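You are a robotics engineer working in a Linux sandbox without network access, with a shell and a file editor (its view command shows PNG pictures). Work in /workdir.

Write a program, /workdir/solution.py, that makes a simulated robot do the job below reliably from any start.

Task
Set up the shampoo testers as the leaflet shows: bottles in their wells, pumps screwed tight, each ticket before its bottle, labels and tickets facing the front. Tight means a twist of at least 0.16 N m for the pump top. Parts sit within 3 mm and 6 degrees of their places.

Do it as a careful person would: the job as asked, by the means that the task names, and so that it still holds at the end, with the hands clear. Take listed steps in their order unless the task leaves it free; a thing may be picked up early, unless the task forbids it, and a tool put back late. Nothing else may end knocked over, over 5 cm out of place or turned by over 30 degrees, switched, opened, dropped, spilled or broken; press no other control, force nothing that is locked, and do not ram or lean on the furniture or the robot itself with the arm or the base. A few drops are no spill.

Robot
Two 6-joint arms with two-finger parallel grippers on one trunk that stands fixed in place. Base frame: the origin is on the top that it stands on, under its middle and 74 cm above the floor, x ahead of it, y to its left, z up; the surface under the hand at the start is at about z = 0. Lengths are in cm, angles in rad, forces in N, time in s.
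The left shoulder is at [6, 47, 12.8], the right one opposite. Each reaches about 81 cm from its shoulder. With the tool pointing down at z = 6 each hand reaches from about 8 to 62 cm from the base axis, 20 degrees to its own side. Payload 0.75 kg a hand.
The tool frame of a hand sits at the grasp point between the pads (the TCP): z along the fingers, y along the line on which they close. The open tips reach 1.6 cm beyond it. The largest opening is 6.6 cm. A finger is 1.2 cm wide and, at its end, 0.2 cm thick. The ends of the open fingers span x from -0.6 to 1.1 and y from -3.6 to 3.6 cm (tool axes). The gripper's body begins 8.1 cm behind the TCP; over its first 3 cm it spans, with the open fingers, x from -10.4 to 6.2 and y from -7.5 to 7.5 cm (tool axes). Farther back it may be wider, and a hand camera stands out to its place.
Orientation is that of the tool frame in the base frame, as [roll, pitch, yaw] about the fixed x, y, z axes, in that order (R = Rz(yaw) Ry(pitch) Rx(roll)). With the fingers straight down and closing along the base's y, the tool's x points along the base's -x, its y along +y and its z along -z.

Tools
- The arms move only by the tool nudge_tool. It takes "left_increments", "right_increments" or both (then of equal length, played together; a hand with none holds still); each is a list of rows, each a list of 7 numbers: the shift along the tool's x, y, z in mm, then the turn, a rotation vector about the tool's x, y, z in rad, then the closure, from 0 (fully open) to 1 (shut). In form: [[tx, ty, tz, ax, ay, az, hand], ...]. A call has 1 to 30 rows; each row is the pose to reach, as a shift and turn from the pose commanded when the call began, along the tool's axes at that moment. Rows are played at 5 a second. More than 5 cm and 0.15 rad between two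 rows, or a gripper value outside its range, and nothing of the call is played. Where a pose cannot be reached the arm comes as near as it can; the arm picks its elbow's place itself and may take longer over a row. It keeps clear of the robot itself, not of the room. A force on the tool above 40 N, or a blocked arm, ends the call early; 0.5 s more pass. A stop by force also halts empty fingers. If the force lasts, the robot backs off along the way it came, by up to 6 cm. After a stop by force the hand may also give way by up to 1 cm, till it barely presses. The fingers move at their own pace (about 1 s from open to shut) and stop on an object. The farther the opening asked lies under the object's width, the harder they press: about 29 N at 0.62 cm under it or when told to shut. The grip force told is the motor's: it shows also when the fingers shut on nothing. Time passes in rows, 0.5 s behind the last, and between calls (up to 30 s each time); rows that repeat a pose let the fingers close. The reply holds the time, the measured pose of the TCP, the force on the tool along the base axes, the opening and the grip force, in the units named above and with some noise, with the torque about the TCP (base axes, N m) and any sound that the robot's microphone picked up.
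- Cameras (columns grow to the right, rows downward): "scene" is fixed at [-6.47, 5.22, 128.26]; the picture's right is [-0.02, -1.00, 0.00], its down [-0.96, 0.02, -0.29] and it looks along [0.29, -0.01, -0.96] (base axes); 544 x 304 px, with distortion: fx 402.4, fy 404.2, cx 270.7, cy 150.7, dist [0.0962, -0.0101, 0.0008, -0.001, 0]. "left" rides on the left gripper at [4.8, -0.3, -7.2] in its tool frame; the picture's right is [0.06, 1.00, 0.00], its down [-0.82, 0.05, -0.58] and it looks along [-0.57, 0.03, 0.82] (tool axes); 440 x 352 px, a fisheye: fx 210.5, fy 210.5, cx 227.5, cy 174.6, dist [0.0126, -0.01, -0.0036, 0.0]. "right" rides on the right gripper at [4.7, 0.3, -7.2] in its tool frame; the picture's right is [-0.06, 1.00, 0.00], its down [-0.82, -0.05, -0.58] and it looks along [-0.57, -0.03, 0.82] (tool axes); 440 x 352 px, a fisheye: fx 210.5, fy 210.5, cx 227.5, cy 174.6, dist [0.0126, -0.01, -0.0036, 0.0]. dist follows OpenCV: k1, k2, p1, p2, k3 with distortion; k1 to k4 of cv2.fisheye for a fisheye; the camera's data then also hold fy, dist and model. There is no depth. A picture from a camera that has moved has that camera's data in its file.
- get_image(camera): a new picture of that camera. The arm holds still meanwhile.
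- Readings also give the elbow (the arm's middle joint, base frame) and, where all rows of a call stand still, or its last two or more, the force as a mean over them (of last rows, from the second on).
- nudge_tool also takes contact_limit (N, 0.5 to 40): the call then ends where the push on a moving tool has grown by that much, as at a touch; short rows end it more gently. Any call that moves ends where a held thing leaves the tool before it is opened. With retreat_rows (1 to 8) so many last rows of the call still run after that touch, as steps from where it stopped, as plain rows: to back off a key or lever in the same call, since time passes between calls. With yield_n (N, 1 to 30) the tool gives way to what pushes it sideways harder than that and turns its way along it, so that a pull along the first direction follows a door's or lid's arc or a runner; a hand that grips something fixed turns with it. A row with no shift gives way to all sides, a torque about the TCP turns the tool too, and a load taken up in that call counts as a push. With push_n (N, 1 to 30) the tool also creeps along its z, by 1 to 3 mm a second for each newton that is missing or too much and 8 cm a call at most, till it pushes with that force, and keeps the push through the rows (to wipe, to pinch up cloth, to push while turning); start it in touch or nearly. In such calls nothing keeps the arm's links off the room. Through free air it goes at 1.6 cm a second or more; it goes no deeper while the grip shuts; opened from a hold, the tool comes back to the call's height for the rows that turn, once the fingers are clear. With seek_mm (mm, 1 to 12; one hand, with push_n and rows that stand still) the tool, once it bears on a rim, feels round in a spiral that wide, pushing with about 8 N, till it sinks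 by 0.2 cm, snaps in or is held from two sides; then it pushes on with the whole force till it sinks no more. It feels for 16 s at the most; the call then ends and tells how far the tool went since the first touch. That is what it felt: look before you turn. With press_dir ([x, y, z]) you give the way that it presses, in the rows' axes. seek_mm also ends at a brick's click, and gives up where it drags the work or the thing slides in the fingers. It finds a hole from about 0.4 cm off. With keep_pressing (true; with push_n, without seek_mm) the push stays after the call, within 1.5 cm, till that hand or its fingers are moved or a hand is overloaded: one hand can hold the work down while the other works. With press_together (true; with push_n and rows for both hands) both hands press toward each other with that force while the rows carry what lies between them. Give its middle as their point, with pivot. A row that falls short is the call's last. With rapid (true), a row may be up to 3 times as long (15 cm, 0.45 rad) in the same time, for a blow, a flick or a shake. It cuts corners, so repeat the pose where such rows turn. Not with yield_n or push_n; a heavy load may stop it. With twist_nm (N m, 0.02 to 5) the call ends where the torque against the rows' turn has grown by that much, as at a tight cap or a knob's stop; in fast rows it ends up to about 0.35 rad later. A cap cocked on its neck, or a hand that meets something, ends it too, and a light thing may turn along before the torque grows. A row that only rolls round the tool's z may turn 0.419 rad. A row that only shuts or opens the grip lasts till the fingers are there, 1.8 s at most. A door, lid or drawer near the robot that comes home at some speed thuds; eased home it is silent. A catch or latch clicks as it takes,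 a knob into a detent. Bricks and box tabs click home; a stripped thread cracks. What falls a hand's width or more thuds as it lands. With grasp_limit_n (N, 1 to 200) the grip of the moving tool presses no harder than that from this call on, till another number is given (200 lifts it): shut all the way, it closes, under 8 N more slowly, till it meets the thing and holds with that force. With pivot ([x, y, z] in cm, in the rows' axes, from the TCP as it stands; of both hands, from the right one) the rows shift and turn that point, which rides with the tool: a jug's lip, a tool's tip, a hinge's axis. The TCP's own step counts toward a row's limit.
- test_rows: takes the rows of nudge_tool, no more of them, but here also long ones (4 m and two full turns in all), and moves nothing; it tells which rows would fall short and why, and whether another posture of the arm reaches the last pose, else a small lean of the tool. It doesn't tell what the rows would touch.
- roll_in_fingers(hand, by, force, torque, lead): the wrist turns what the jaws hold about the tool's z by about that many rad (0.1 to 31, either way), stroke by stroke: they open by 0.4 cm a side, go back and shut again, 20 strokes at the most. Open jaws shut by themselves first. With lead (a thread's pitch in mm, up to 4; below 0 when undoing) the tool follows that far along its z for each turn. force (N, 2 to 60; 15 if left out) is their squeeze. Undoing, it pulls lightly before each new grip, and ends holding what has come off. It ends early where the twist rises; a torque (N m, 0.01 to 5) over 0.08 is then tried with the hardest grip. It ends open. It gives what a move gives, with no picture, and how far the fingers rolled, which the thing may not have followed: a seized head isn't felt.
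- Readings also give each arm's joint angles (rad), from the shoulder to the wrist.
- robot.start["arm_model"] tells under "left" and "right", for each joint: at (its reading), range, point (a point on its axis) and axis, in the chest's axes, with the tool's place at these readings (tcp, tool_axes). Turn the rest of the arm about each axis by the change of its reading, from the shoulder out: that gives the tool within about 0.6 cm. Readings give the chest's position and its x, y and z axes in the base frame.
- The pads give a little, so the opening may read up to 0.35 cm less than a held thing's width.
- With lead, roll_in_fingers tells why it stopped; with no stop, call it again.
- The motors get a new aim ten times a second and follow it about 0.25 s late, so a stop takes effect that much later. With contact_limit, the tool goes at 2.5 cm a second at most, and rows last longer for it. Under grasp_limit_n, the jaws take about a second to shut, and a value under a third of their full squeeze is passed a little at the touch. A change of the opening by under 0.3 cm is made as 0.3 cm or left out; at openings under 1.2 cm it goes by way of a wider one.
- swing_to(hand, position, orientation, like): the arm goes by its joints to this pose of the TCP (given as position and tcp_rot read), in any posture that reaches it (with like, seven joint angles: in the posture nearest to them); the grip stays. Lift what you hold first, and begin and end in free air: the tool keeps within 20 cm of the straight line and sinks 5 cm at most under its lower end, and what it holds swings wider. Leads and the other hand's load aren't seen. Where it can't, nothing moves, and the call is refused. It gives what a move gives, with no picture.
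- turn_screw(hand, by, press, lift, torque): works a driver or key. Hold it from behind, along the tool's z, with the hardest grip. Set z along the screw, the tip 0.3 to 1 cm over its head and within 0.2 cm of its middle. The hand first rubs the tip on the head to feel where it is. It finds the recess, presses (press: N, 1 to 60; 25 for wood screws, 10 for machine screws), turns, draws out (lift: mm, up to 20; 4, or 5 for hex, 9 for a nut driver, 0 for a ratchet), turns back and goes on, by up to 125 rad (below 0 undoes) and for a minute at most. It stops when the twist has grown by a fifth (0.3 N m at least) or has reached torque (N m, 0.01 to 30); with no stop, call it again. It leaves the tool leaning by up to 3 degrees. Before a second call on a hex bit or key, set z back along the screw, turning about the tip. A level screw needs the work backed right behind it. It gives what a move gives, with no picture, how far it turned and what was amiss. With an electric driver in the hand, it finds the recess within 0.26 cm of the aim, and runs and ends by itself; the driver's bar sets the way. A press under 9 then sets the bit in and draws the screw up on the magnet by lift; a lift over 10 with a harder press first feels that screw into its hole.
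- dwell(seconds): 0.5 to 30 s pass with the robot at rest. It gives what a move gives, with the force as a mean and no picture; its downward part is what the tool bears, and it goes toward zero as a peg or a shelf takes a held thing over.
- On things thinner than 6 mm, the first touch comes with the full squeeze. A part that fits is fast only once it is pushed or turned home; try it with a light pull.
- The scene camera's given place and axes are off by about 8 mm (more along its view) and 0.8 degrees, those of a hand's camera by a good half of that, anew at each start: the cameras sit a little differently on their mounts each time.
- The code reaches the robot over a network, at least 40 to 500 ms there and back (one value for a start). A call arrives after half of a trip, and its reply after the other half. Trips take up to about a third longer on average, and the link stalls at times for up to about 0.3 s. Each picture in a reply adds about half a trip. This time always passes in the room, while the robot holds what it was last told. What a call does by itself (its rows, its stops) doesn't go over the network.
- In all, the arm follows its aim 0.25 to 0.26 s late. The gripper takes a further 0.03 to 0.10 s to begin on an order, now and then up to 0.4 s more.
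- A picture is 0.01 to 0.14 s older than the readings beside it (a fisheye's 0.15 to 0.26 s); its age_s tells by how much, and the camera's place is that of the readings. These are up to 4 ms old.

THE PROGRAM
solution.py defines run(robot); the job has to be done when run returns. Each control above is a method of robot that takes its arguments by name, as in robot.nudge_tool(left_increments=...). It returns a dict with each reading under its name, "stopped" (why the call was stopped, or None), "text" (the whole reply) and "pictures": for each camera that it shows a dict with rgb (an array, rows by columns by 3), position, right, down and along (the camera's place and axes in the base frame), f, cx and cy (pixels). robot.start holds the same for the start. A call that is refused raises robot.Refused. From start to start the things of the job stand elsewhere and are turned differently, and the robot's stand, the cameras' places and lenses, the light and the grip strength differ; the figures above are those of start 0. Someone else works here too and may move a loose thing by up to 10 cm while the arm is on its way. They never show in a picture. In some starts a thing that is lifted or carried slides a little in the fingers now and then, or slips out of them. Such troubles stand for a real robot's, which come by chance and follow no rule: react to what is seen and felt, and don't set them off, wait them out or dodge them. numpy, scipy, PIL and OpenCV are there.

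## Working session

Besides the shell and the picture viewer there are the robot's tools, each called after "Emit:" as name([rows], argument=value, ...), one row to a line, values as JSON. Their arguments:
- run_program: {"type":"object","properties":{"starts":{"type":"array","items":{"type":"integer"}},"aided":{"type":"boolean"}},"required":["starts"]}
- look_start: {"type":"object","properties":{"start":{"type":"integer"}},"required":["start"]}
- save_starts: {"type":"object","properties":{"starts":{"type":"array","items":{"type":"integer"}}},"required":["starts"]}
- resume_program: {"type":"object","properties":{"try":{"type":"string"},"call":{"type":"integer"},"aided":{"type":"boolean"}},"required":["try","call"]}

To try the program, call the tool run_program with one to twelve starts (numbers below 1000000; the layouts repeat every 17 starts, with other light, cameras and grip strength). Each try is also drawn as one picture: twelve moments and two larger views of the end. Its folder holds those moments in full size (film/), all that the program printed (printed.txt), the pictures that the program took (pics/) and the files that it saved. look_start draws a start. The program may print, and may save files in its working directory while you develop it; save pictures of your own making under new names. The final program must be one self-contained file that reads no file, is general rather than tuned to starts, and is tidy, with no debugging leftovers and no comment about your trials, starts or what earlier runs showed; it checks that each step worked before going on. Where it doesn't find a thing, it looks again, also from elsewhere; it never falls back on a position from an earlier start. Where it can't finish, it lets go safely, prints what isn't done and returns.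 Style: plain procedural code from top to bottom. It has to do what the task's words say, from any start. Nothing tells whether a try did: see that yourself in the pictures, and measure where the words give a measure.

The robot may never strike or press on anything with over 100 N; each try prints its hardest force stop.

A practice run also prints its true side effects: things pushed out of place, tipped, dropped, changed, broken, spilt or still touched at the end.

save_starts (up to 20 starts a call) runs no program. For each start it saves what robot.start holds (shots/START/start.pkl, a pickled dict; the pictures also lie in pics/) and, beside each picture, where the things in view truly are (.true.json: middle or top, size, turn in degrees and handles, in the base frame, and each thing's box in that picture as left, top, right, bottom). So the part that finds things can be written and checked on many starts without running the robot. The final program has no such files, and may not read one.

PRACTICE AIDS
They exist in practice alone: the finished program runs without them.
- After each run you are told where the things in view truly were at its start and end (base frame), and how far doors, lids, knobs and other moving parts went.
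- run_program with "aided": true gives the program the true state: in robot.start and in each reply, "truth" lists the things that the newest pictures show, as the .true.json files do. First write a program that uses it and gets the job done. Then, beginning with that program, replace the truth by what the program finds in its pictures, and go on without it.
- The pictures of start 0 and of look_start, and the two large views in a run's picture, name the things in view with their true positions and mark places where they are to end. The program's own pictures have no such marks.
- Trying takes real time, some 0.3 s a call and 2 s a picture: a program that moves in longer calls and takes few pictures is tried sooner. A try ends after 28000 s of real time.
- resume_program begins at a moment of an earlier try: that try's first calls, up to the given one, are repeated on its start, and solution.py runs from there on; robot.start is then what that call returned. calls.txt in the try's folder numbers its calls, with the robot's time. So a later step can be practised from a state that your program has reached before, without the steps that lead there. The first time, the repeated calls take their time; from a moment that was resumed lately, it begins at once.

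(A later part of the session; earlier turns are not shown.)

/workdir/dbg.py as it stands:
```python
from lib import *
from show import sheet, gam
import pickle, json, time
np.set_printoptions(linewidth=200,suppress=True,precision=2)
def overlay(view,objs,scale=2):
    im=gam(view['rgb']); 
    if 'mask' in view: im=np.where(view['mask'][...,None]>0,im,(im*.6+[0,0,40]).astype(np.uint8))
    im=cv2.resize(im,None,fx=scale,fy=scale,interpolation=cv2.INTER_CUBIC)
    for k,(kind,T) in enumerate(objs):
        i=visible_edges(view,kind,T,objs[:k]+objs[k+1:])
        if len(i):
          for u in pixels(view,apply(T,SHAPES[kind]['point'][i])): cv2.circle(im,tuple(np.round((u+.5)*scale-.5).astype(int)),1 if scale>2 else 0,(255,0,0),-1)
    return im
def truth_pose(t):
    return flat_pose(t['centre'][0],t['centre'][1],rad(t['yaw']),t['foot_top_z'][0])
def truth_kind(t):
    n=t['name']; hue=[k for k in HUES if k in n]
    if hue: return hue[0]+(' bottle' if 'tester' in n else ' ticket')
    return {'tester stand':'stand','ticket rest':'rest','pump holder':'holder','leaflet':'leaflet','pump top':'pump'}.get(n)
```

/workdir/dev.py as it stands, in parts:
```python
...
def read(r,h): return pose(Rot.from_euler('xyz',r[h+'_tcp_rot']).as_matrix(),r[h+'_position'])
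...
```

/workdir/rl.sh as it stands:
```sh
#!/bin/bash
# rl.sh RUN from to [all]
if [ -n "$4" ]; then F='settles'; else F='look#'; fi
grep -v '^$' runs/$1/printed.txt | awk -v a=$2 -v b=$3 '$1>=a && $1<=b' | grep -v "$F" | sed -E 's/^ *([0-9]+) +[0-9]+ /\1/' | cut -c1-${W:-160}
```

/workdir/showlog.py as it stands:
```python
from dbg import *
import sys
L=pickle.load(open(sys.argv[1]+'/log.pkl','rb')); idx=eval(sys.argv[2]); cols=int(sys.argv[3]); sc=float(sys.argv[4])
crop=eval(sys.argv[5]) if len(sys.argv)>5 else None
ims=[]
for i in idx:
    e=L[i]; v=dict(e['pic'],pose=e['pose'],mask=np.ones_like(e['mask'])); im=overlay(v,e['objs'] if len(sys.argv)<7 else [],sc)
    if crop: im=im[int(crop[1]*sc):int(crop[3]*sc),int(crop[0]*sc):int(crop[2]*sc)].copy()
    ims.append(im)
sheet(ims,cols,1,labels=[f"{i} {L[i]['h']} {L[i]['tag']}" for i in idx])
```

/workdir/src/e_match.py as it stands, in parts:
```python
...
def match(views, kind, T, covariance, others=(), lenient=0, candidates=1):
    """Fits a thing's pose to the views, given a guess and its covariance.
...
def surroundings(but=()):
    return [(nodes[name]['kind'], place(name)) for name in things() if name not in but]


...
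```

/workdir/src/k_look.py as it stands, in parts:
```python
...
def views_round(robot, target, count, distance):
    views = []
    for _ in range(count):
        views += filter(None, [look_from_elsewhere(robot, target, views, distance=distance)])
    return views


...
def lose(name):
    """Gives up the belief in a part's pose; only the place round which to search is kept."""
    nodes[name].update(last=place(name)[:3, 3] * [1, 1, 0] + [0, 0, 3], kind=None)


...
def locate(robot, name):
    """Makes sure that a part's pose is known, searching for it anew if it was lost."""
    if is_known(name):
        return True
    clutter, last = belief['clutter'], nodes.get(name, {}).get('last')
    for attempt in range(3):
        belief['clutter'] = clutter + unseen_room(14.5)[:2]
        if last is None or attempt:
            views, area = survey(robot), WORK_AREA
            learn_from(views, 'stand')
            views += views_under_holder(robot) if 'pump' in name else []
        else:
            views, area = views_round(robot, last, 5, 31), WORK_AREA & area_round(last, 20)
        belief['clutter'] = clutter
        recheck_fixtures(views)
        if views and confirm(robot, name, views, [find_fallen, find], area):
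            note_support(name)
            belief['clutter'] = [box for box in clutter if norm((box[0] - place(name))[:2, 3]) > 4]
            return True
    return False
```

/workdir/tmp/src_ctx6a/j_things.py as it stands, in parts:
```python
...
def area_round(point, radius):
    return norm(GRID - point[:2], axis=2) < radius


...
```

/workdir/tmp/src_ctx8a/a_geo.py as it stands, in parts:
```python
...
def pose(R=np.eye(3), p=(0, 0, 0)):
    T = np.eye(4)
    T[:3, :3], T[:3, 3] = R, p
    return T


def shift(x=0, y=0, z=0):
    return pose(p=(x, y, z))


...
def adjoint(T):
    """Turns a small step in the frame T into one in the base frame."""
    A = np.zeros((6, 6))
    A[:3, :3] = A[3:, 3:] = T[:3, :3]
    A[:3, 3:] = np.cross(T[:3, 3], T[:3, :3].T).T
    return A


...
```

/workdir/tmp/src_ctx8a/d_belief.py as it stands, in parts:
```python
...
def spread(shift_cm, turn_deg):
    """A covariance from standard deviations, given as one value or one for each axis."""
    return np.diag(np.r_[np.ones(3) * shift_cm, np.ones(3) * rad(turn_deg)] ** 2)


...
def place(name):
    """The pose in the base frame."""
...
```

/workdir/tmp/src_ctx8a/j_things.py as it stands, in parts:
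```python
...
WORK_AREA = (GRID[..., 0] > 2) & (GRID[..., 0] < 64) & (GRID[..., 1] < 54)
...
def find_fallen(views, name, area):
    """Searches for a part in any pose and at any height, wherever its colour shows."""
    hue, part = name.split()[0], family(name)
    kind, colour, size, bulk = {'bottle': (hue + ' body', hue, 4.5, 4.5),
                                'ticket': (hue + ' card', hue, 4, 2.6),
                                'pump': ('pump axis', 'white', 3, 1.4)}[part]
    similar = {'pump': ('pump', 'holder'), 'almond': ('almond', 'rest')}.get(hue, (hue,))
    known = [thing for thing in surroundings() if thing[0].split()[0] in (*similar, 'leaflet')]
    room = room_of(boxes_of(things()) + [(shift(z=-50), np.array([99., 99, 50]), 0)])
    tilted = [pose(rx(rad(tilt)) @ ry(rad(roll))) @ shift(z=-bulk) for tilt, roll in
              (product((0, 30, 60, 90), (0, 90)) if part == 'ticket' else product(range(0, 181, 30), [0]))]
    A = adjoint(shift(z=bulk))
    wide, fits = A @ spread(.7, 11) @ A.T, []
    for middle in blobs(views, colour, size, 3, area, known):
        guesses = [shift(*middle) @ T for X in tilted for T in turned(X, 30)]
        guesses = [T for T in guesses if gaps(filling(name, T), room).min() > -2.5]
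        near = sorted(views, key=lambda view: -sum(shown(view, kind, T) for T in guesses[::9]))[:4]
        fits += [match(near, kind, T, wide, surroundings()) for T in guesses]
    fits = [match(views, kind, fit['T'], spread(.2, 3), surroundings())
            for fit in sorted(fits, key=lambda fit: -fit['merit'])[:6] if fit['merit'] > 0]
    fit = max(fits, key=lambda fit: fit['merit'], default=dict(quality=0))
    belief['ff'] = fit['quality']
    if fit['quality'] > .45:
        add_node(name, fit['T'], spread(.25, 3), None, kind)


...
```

Emit:
resume_program(try="039_start43", call=654, aided=true)

```text
start 43: the program ran to its end; ended at 1847 s after 144 calls; force stops 0; side effects: none; picture: runs/044_start43/film.png
truly, at the start (base frame, cm): tester stand middle [30.7, 18.4, 1.7], turned -97.0 degrees; wild fig tester middle [28.4, 46.9, 5.3], turned -95.0 degrees; wild fig ticket middle [13.2, 21.1, 3.1], turned -67.0 degrees; olive leaf tester middle [43.3, 40.7, 5.3], turned -147.0 degrees; olive leaf ticket middle [16.2, 14.3, 3.1], turned -67.0 degrees; almond tester middle [19.5, 44.0, 5.3], turned -25.0 degrees; almond ticket middle [10.3, 28.0, 3.1], turned -67.0 degrees; pump top middle [24.7, 3.8, 2.0], turned 62.0 degrees; pump top middle [39.0, 4.2, 1.3], turned 103.0 degrees; pump top middle [42.1, -11.0, 1.3], turned -38.0 degrees; lane divider middle [31.5, 57.0, 5.9], turned 0.0 degrees; divider rest middle [31.5, 57.0, 1.5], turned 0.0 degrees; new bud box middle [31.8, 68.2, 3.8], turned -93.0 degrees; new bud box middle [23.0, 68.2, 3.8], turned 86.0 degrees; ticket rest middle [13.2, 21.1, 1.1], turned -67.0 degrees; new bud box middle [40.6, 68.2, 3.8], turned -82.0 degrees
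truly, at the end (base frame, cm): tester stand middle [30.7, 18.4, 1.7], turned -97.0 degrees; wild fig tester middle [33.7, 27.6, 6.1], turned -97.0 degrees; wild fig ticket middle [27.3, 28.3, 4.2], turned -97.0 degrees; olive leaf tester middle [32.5, 18.2, 6.1], turned -96.0 degrees; olive leaf ticket middle [26.2, 18.9, 4.2], turned -97.0 degrees; almond tester middle [31.4, 8.9, 6.1], turned -97.0 degrees; almond ticket middle [25.1, 9.5, 4.2], turned -97.0 degrees; pump top middle [33.7, 26.9, 7.6], turned 1.0 degrees; pump top middle [32.2, 18.8, 7.6], turned -150.0 degrees; pump top middle [32.1, 9.0, 7.6], turned 104.0 degrees; lane divider middle [31.5, 57.0, 5.9], turned 0.0 degrees; divider rest middle [31.5, 57.0, 1.5], turned 0.0 degrees; new bud box middle [23.0, 68.2, 3.8], turned 86.0 degrees; new bud box middle [31.8, 68.2, 3.8], turned -93.0 degrees; ticket rest middle [13.1, 21.2, 1.1], turned -67.0 degrees; new bud box middle [40.6, 68.2, 3.8], turned -82.0 degrees
/54 est[-0.11 1.70 1.20 yaw1 tilt1] true[-0.02 1.81 foot0.8 yaw1 tilt0]
 787  1826   look#32 stand:69/115 almond b:84/62 est[9.37 1.73 1.06 yaw-0 tilt2] true[9.34 1.85 foot0.8 yaw0 tilt0]
 790  1831   look#33 stand:84/138 fig tick:82/63 est[-9.51 -4.66 1.61 yaw0 tilt1] true[-9.41 -4.58 foot1.6 yaw0 tilt0]
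 793  1836   look#34 stand:76/186 olive ti:83/63 est[0.01 -4.67 1.62 yaw-0 tilt1] true[0.05 -4.53 foot1.6 yaw0 tilt0]
 796  1841   look#35 stand:59/141! almond t:92/63 est[9.43 -4.66 1.62 yaw-0 tilt0] true[9.52 -4.47 foot1.6 yaw0 tilt0]
 796  1841  put_in_place fig ticket stand
 796  1841  -> True
 796  1841  put_in_place olive ticket stand
 796  1841  -> True
 796  1841  put_in_place almond ticket stand
 796  1841  -> True
VERDICT OK 1846s 798 calls fb 0.1/0/0 ft 0.1/0/0 fp 13.4 ob 0.1/1/0 ot 0.1/0/0 op 13.4 ab 0.2/0/0 at 0.2/0/0 ap 13.4
settles 13 err pct [0.08 0.12 0.17 0.18] calls 1.1 {'left': array([ 6.,  9., 10.,  2.,  3.,  6.]), 'right': array([ 6., 10.,  7.,  3.,  3.,  5.])}
```

```bash
cd /workdir; ./rl.sh 044_start43 654 790 all | cut -c1-150; python showlog.py runs/044_start43 "[3,4,6,8,9,14,18,24,28]" 3 1.4
```

```text
654 put_in_place fig ticket stand
654  plan_move fig ticket stand -> <left tilt25 w0.3 c0.3 final> 
654  pick_up fig ticket <left tilt25 w0.3 c0.3 final>
658   look#0 stand:61/120! rest:94/63 fig tick:94/50 
662   look#1 stand:62/93! rest:94/56 fig tick:93/41 
668   look#2 stand:63/116! fig tick:91/46 
668  put_down fig ticket <left tilt25 w0.3 c0.3 final>
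670   watch_ticket right fig ticket -> True 
672   look#3 fig tick:90/46 stand:89/127 est[-9.60 -4.86 5.81 yaw0 tilt0] true[-9.59 -4.80 foot5.7 yaw0 tilt1]
674   look#4 fig tick:59/23 stand:90/139 est[-9.67 -4.84 5.88 yaw1 tilt1] true[-9.59 -4.80 foot5.7 yaw0 tilt1]
680   look#5 fig tick:88/47 stand:72/128 est[-9.46 -4.66 3.72 yaw-0 tilt0] true[-9.30 -4.67 foot3.5 yaw0 tilt1]
682   look#6 fig tick:63/23 stand:90/125 est[-9.37 -4.60 3.74 yaw-0 tilt1] true[-9.20 -4.66 foot3.6 yaw0 tilt1]
685   lower 0.9 -> True 0.39 Fz 2.4
687   look#7 fig tick:87/39 stand:74/134 est[-9.61 -4.62 1.95 yaw0 tilt0] true[-9.40 -4.68 foot1.7 yaw0 tilt2]
689   look#8 fig tick:62/9! stand:91/126 est[-9.61 -4.63 1.94 yaw0 tilt0] true[-9.40 -4.68 foot1.7 yaw0 tilt2]
690   lower 0 -> True 0.07 Fz 17.8
695   look#9 stand:91/125 fig tick:51/21 est[-9.53 -4.65 1.60 yaw0 tilt0] true[-9.41 -4.58 foot1.6 yaw0 tilt0]
695 -> True
695 put_in_place olive ticket stand
695  plan_move olive ticket stand -> <left tilt0 w0.3 c0.2 final> 
695  pick_up olive ticket <left tilt0 w0.3 c0.2 final>
700   look#10 stand:66/128 rest:96/60 olive ti:92/34 
703   look#11 stand:40/98! rest:96/50 olive ti:92/62 
708   look#12 stand:43/108! olive ti:76/30 est[5.82 -14.15 3.22 yaw31 tilt0] true[5.96 -14.08 foot3.2 yaw30 tilt0]
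708  put_down olive ticket <left tilt0 w0.3 c0.2 final>
711   watch_ticket right olive ticket -> True 
713   look#13 olive ti:91/30 stand:74/127 est[0.07 -4.60 6.18 yaw-0 tilt0] true[0.05 -4.53 foot6.1 yaw-1 tilt0]
715   look#14 olive ti:62/30 stand:82/156 est[-0.03 -4.57 6.33 yaw-0 tilt1] true[0.05 -4.53 foot6.1 yaw-1 tilt0]
719   look#15 olive ti:88/32 stand:70/119 est[-0.03 -4.70 3.69 yaw-0 tilt0] true[0.06 -4.63 foot3.5 yaw0 tilt1]
721   look#16 olive ti:50/23 stand:68/150 est[-0.07 -4.64 3.71 yaw0 tilt1] true[0.06 -4.63 foot3.5 yaw0 tilt0]
724   lower 0.9 -> True 0.54 Fz 1.2
726   look#17 olive ti:86/13~0.2,2 stand:81/106 est[0.09 -4.61 2.12 yaw-0 tilt2] true[0.15 -4.52 foot1.9 yaw0 tilt1]
728   look#18 olive ti:74/9! stand:78/141 est[0.07 -4.63 2.08 yaw-0 tilt2] true[0.15 -4.52 foot1.9 yaw0 tilt1]
729   lower 0 -> True 0.13 Fz 13.0
734   look#19 stand:67/141 olive ti:81/15 est[-0.07 -4.65 1.61 yaw0 tilt0] true[0.05 -4.53 foot1.6 yaw0 tilt0]
734 -> True
734 put_in_place almond ticket stand
734  plan_move almond ticket stand -> <left tilt0 w0.3 c0.4 final> 
734  pick_up almond ticket <left tilt0 w0.3 c0.4 final>
740   look#20 rest:92/70 almond t:95/52 
743   look#21 rest:95/61 almond t:92/62 
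748   look#22 stand:68/46 almond t:83/31 
748  put_down almond ticket <left tilt0 w0.3 c0.4 final>
750   watch_ticket right almond ticket -> True 
752   look#23 almond t:93/31 stand:71/130 est[9.63 -4.54 6.34 yaw-0 tilt0] true[9.62 -4.46 foot6.3 yaw0 tilt0]
754   look#24 almond t:73/26~0.4,4 stand:89/122 est[9.63 -4.65 6.59 yaw2 tilt3] true[9.62 -4.46 foot6.3 yaw0 tilt0]
760   look#25 almond t:89/30~0.2,2 stand:71/118 est[9.52 -4.62 3.79 yaw-2 tilt1] true[9.53 -4.57 foot3.3 yaw-2 tilt3]
762   look#26 almond t:70/25 stand:84/103 est[9.54 -4.61 3.70 yaw-2 tilt2] true[9.53 -4.57 foot3.3 yaw-2 tilt3]
767   lower 0.9 -> True 0.55 Fz 1.9
769   look#27 almond t:91/24 stand:72/106 est[9.52 -4.60 2.11 yaw-0 tilt0] true[9.42 -4.49 foot1.8 yaw0 tilt1]
771   look#28 almond t:75/11! stand:83/97 est[9.50 -4.63 2.06 yaw-0 tilt0] true[9.42 -4.49 foot1.8 yaw0 tilt1]
772   lower 0 -> True 0.26 Fz 15.1
777   look#29 stand:89/102 almond t:85/21 est[9.47 -4.66 1.61 yaw0 tilt1] true[9.52 -4.47 foot1.6 yaw0 tilt0]
777 -> True
777 inspect 
781  look#30 stand:69/128 fig bott:85/39 est[-9.48 1.83 1.22 yaw-0 tilt0] true[-9.50 1.86 foot0.8 yaw0 tilt0]
784  look#31 stand:61/127! olive bo:97/54 est[-0.11 1.70 1.20 yaw1 tilt1] true[-0.02 1.81 foot0.8 yaw1 tilt0]
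787  look#32 stand:69/115 almond b:84/62 est[9.37 1.73 1.06 yaw-0 tilt2] true[9.34 1.85 foot0.8 yaw0 tilt0]
790  look#33 stand:84/138 fig tick:82/63 est[-9.51 -4.66 1.61 yaw0 tilt1] true[-9.41 -4.58 foot1.6 yaw0 tilt0]
```

View /workdir/tmp/a.png

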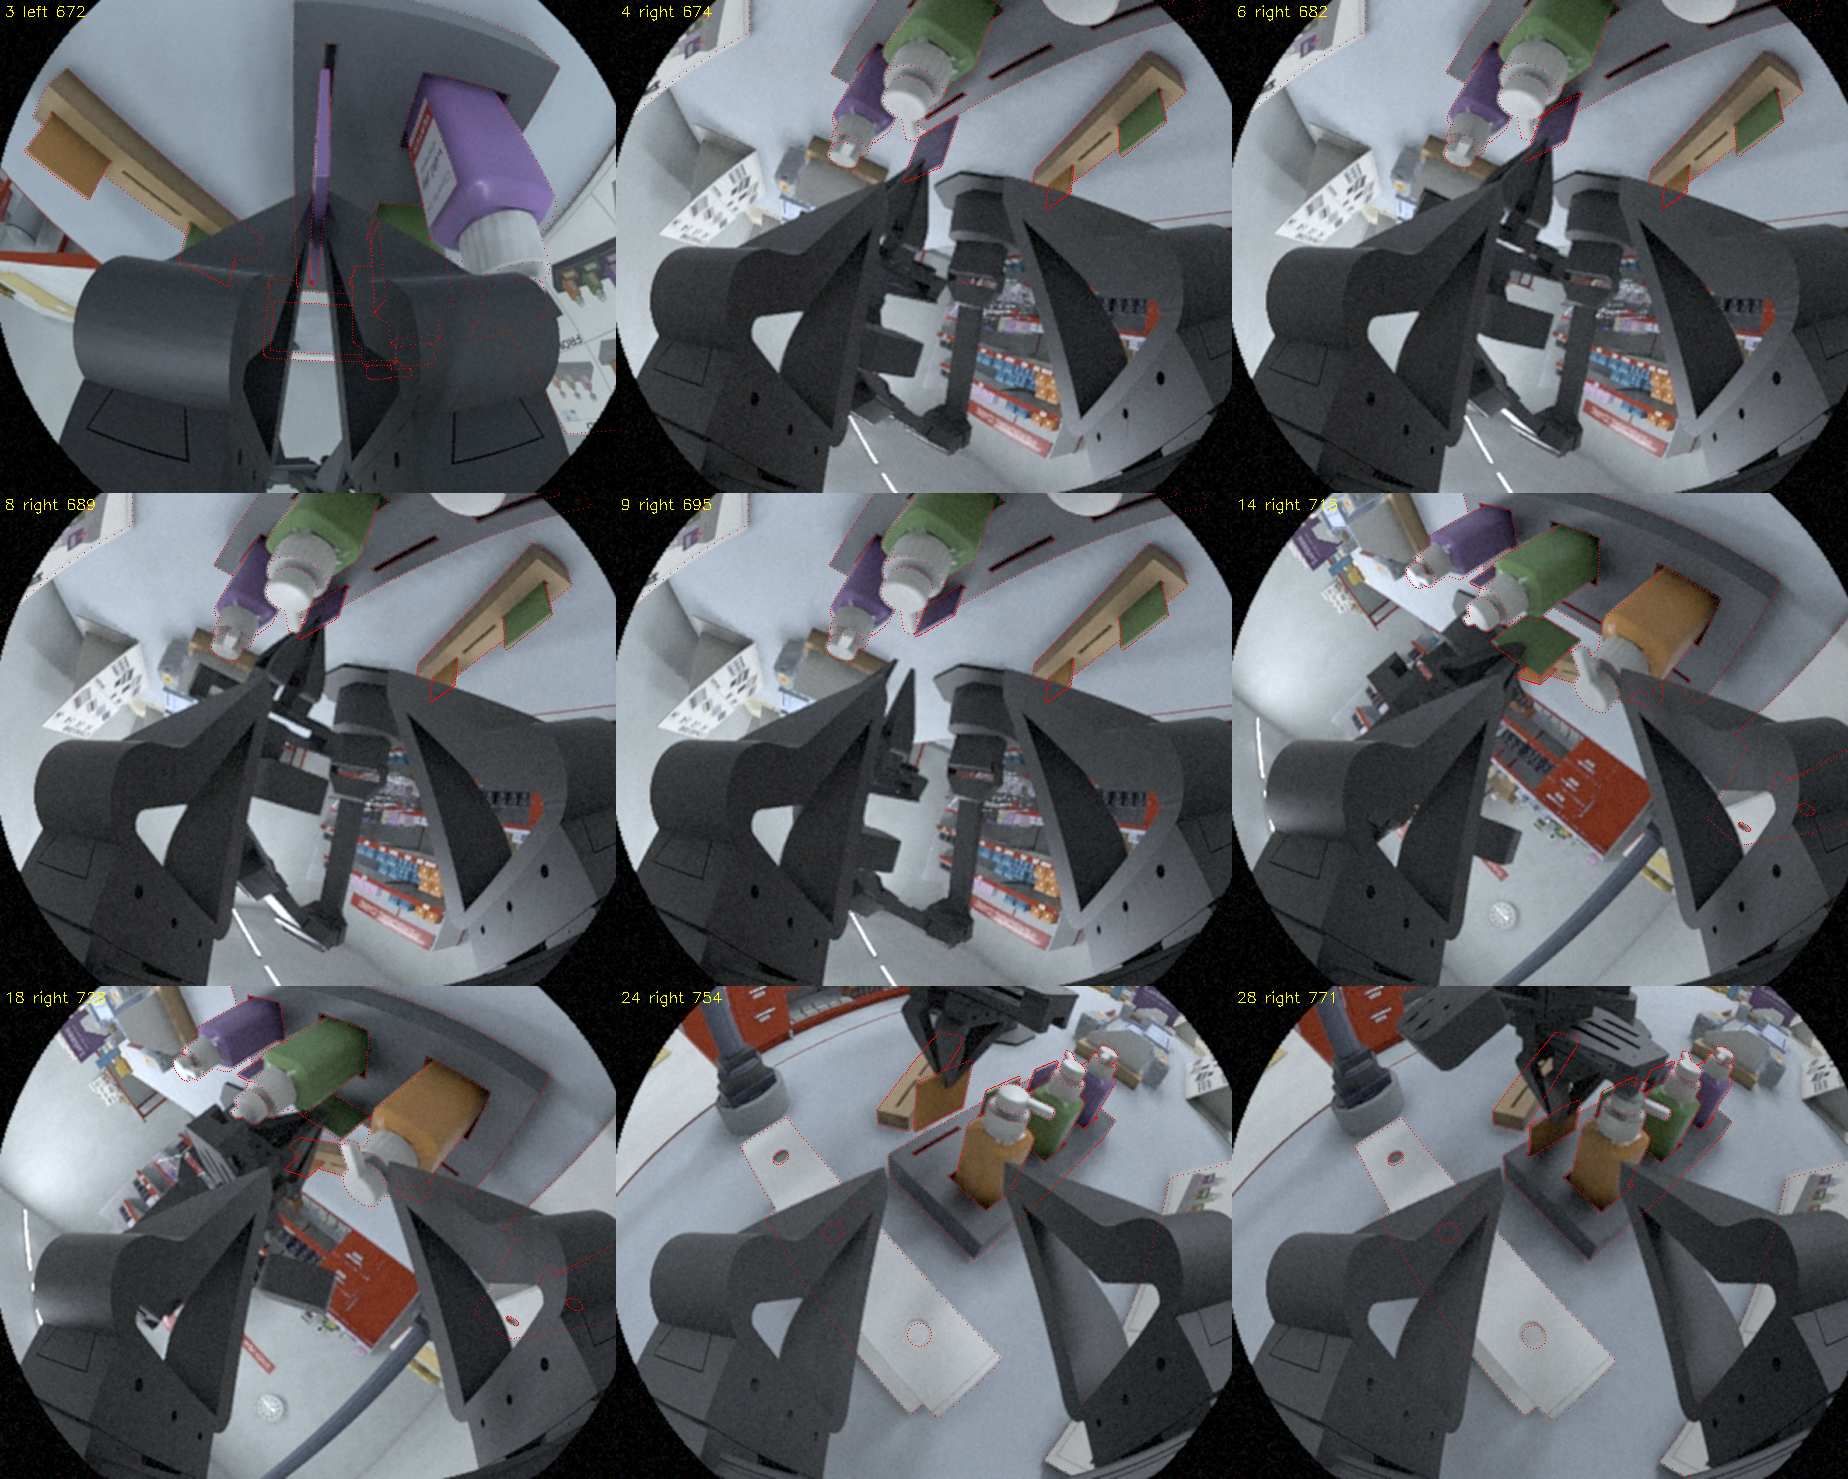

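```bash
cd /workdir && grep -l "left the tool" runs/*/printed.txt; for f in $(grep -l "left the tool" runs/*/printed.txt); do grep -B4 -A3 "left the tool" $f | cut -c1-170 | head -12; echo; done | head -70; grep -h "TEXT" runs/03[5-9]*/printed.txt | sed -E 's/^ *[0-9]+ +[0-9]+ +//' | cut -c1-60 | sort | uniq -c | sort -rn | head; ls -d runs/03[5-9]* | tr '\n' ' '
```

```text
runs/017_start0/printed.txt
runs/036_start35/printed.txt
runs/039_start49/printed.txt
2.69 lag -0.003 z 12.27 M 0.22 F [-12.28, -17.94, 14.8] 0.94 
2.75 lag -0.002 z 12.28 M 0.16 F [-13.72, -18.77, 15.54] 0.77 
2.81 lag 0.001 z 12.31 M 0.24 F [-11.22, -16.08, 16.55] 0.61 
[([40.2, -0.7, 1.8], -93.0, 1), ([42.0, -9.8, 6.4], -93.0, 10), ([41.5, -9.5, 8.1], -99.0, 10)]
2.87 lag -0.007 z 12.31 M 0.0 F [-9.78, -14.17, 16.58] 0.0 ['stopped in row 3 (right hand): the held thing left the tool; the commanded pose is now the measured one']
2.93 lag 0.004 z 12.32 M 0.09 F [-2.24, -2.61, -0.34] 0.0 
2.99 lag 0.005 z 12.32 M 0.02 F [-0.29, -0.09, 2.03] 0.0 
3.05 lag 0.002 z 12.31 M 0.08 F [-0.02, 0.54, 5.41] 0.0 

 240   466    look#38 pump 1:71/61~0.2,2 
 240   466   put_down pump 1 <right tilt80 w3.1 c1.5 final>
 244   476    look#39 pump 1:77/61 fig bott:0/0! est[-9.45 1.57 20.65 yaw67 tilt1] 
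 248   480    look#40 pump 1:80/62 fig bott:0/0! est[-9.36 1.63 20.18 yaw68 tilt1] 
 252   485    STOP nudge_tool stopped in row 11 (right hand): the held thing left the tool; the commanded pose is now the measured one
 253   489    lower 3.4 -> True 3.44 Fz -0.6
 255   490    look#41 pump 1:44/18 fig bott:63/39 est[-9.36 1.62 14.11 yaw68 tilt0] 
 261   497    look#42 pump 1:28/14! fig bott:58/39 est[-9.56 1.60 13.64 yaw68 tilt2] 

 130   310   plan_move olive bottle stand -> <left tilt0 w4.3 c0.0 final> 
 130   310   pick_up olive bottle <left tilt0 w4.3 c0.0 final>
 134   318    look#23 stand:91/141 olive bo:78/90 
 137   322    look#24 stand:92/135 olive bo:83/98 
 141   327    STOP nudge_tool stopped in row 7 (left hand): the held thing left the tool; the commanded pose is now the measured one
 142   330    let_go left 6.20
 144   333     lose olive bottle -> None 
 145   336   pick_up -> False 

runs/035_start34 runs/036_start35 runs/036_start36 runs/036_start37 runs/036_start38 runs/036_start39 runs/036_start40 runs/036_start41 runs/036_start42 runs/037_start0 runs/038_start17 runs/038_start18 runs/039_start43 runs/039_start44 runs/039_start45 runs/039_start46 runs/039_start47 runs/039_start48 runs/039_start49 runs/039_start50 
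```

```bash
cd /workdir && python - <<'E'
def sub(path, old, new, count=1):
    s=open(path).read(); assert s.count(old)>=1, (path, old); open(path,'w').write(s.replace(old,new) if count==0 else s.replace(old,new,count))
sub('src/k_look.py',"""only the place round which to search is kept.\"\"\"
    nodes[name].update(last=place(name)[:3, 3] * [1, 1, 0] + [0, 0, 3], kind=None)""","""it is only kept as the place to search round.\"\"\"
    nodes[name].update(last=place(name), kind=None)""")
sub('src/k_look.py',"""            views, area = views_round(robot, last, 5, 31), WORK_AREA & area_round(last, 20)
""","""            middle = np.r_[last[:2, 3], 3]
            views, area = views_round(robot, middle, 5, 31), WORK_AREA & area_round(middle, 20)
""")
sub('src/j_things.py',"""    tilted = [pose(rx(rad(tilt)) @ ry(rad(roll))) @ shift(z=-bulk) for tilt, roll in
              (product((0, 30, 60, 90), (0, 90)) if part == 'ticket' else product(range(0, 181, 30), [0]))]
    A = adjoint(shift(z=bulk))
    wide, fits = A @ spread(.7, 11) @ A.T, []
""","""    tilts = range(0, {'ticket': 91, 'bottle': 121, 'pump': 181}[part], 30)
    tilted = [pose(rx(rad(tilt)) @ ry(roll)) @ shift(z=-bulk)
              for tilt, roll in product(tilts, (0, np.pi / 2) if part == 'ticket' else [0])]
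    A, last = adjoint(shift(z=bulk)), nodes.get(name, {}).get('last')
    wide = A @ spread(.7, 11) @ A.T
    fits = [] if last is None else [match(views, kind, last, wide, surroundings(), 0, 6)]
""")
E
cp tmp/sol_full.py solution.py; cat solution.py; python -c "import harness"; ls runs/044_start43
```

```text
import sys; sys.path.insert(0,'/workdir')
import harness, lib
def run(robot):
    harness.main(robot, lib.run)
calls.txt
cp_654.pkl
cp_695.pkl
cp_734.pkl
cp_796.pkl
film
film.png
log.pkl
moves.pkl
pics
printed.txt
solution.py
```

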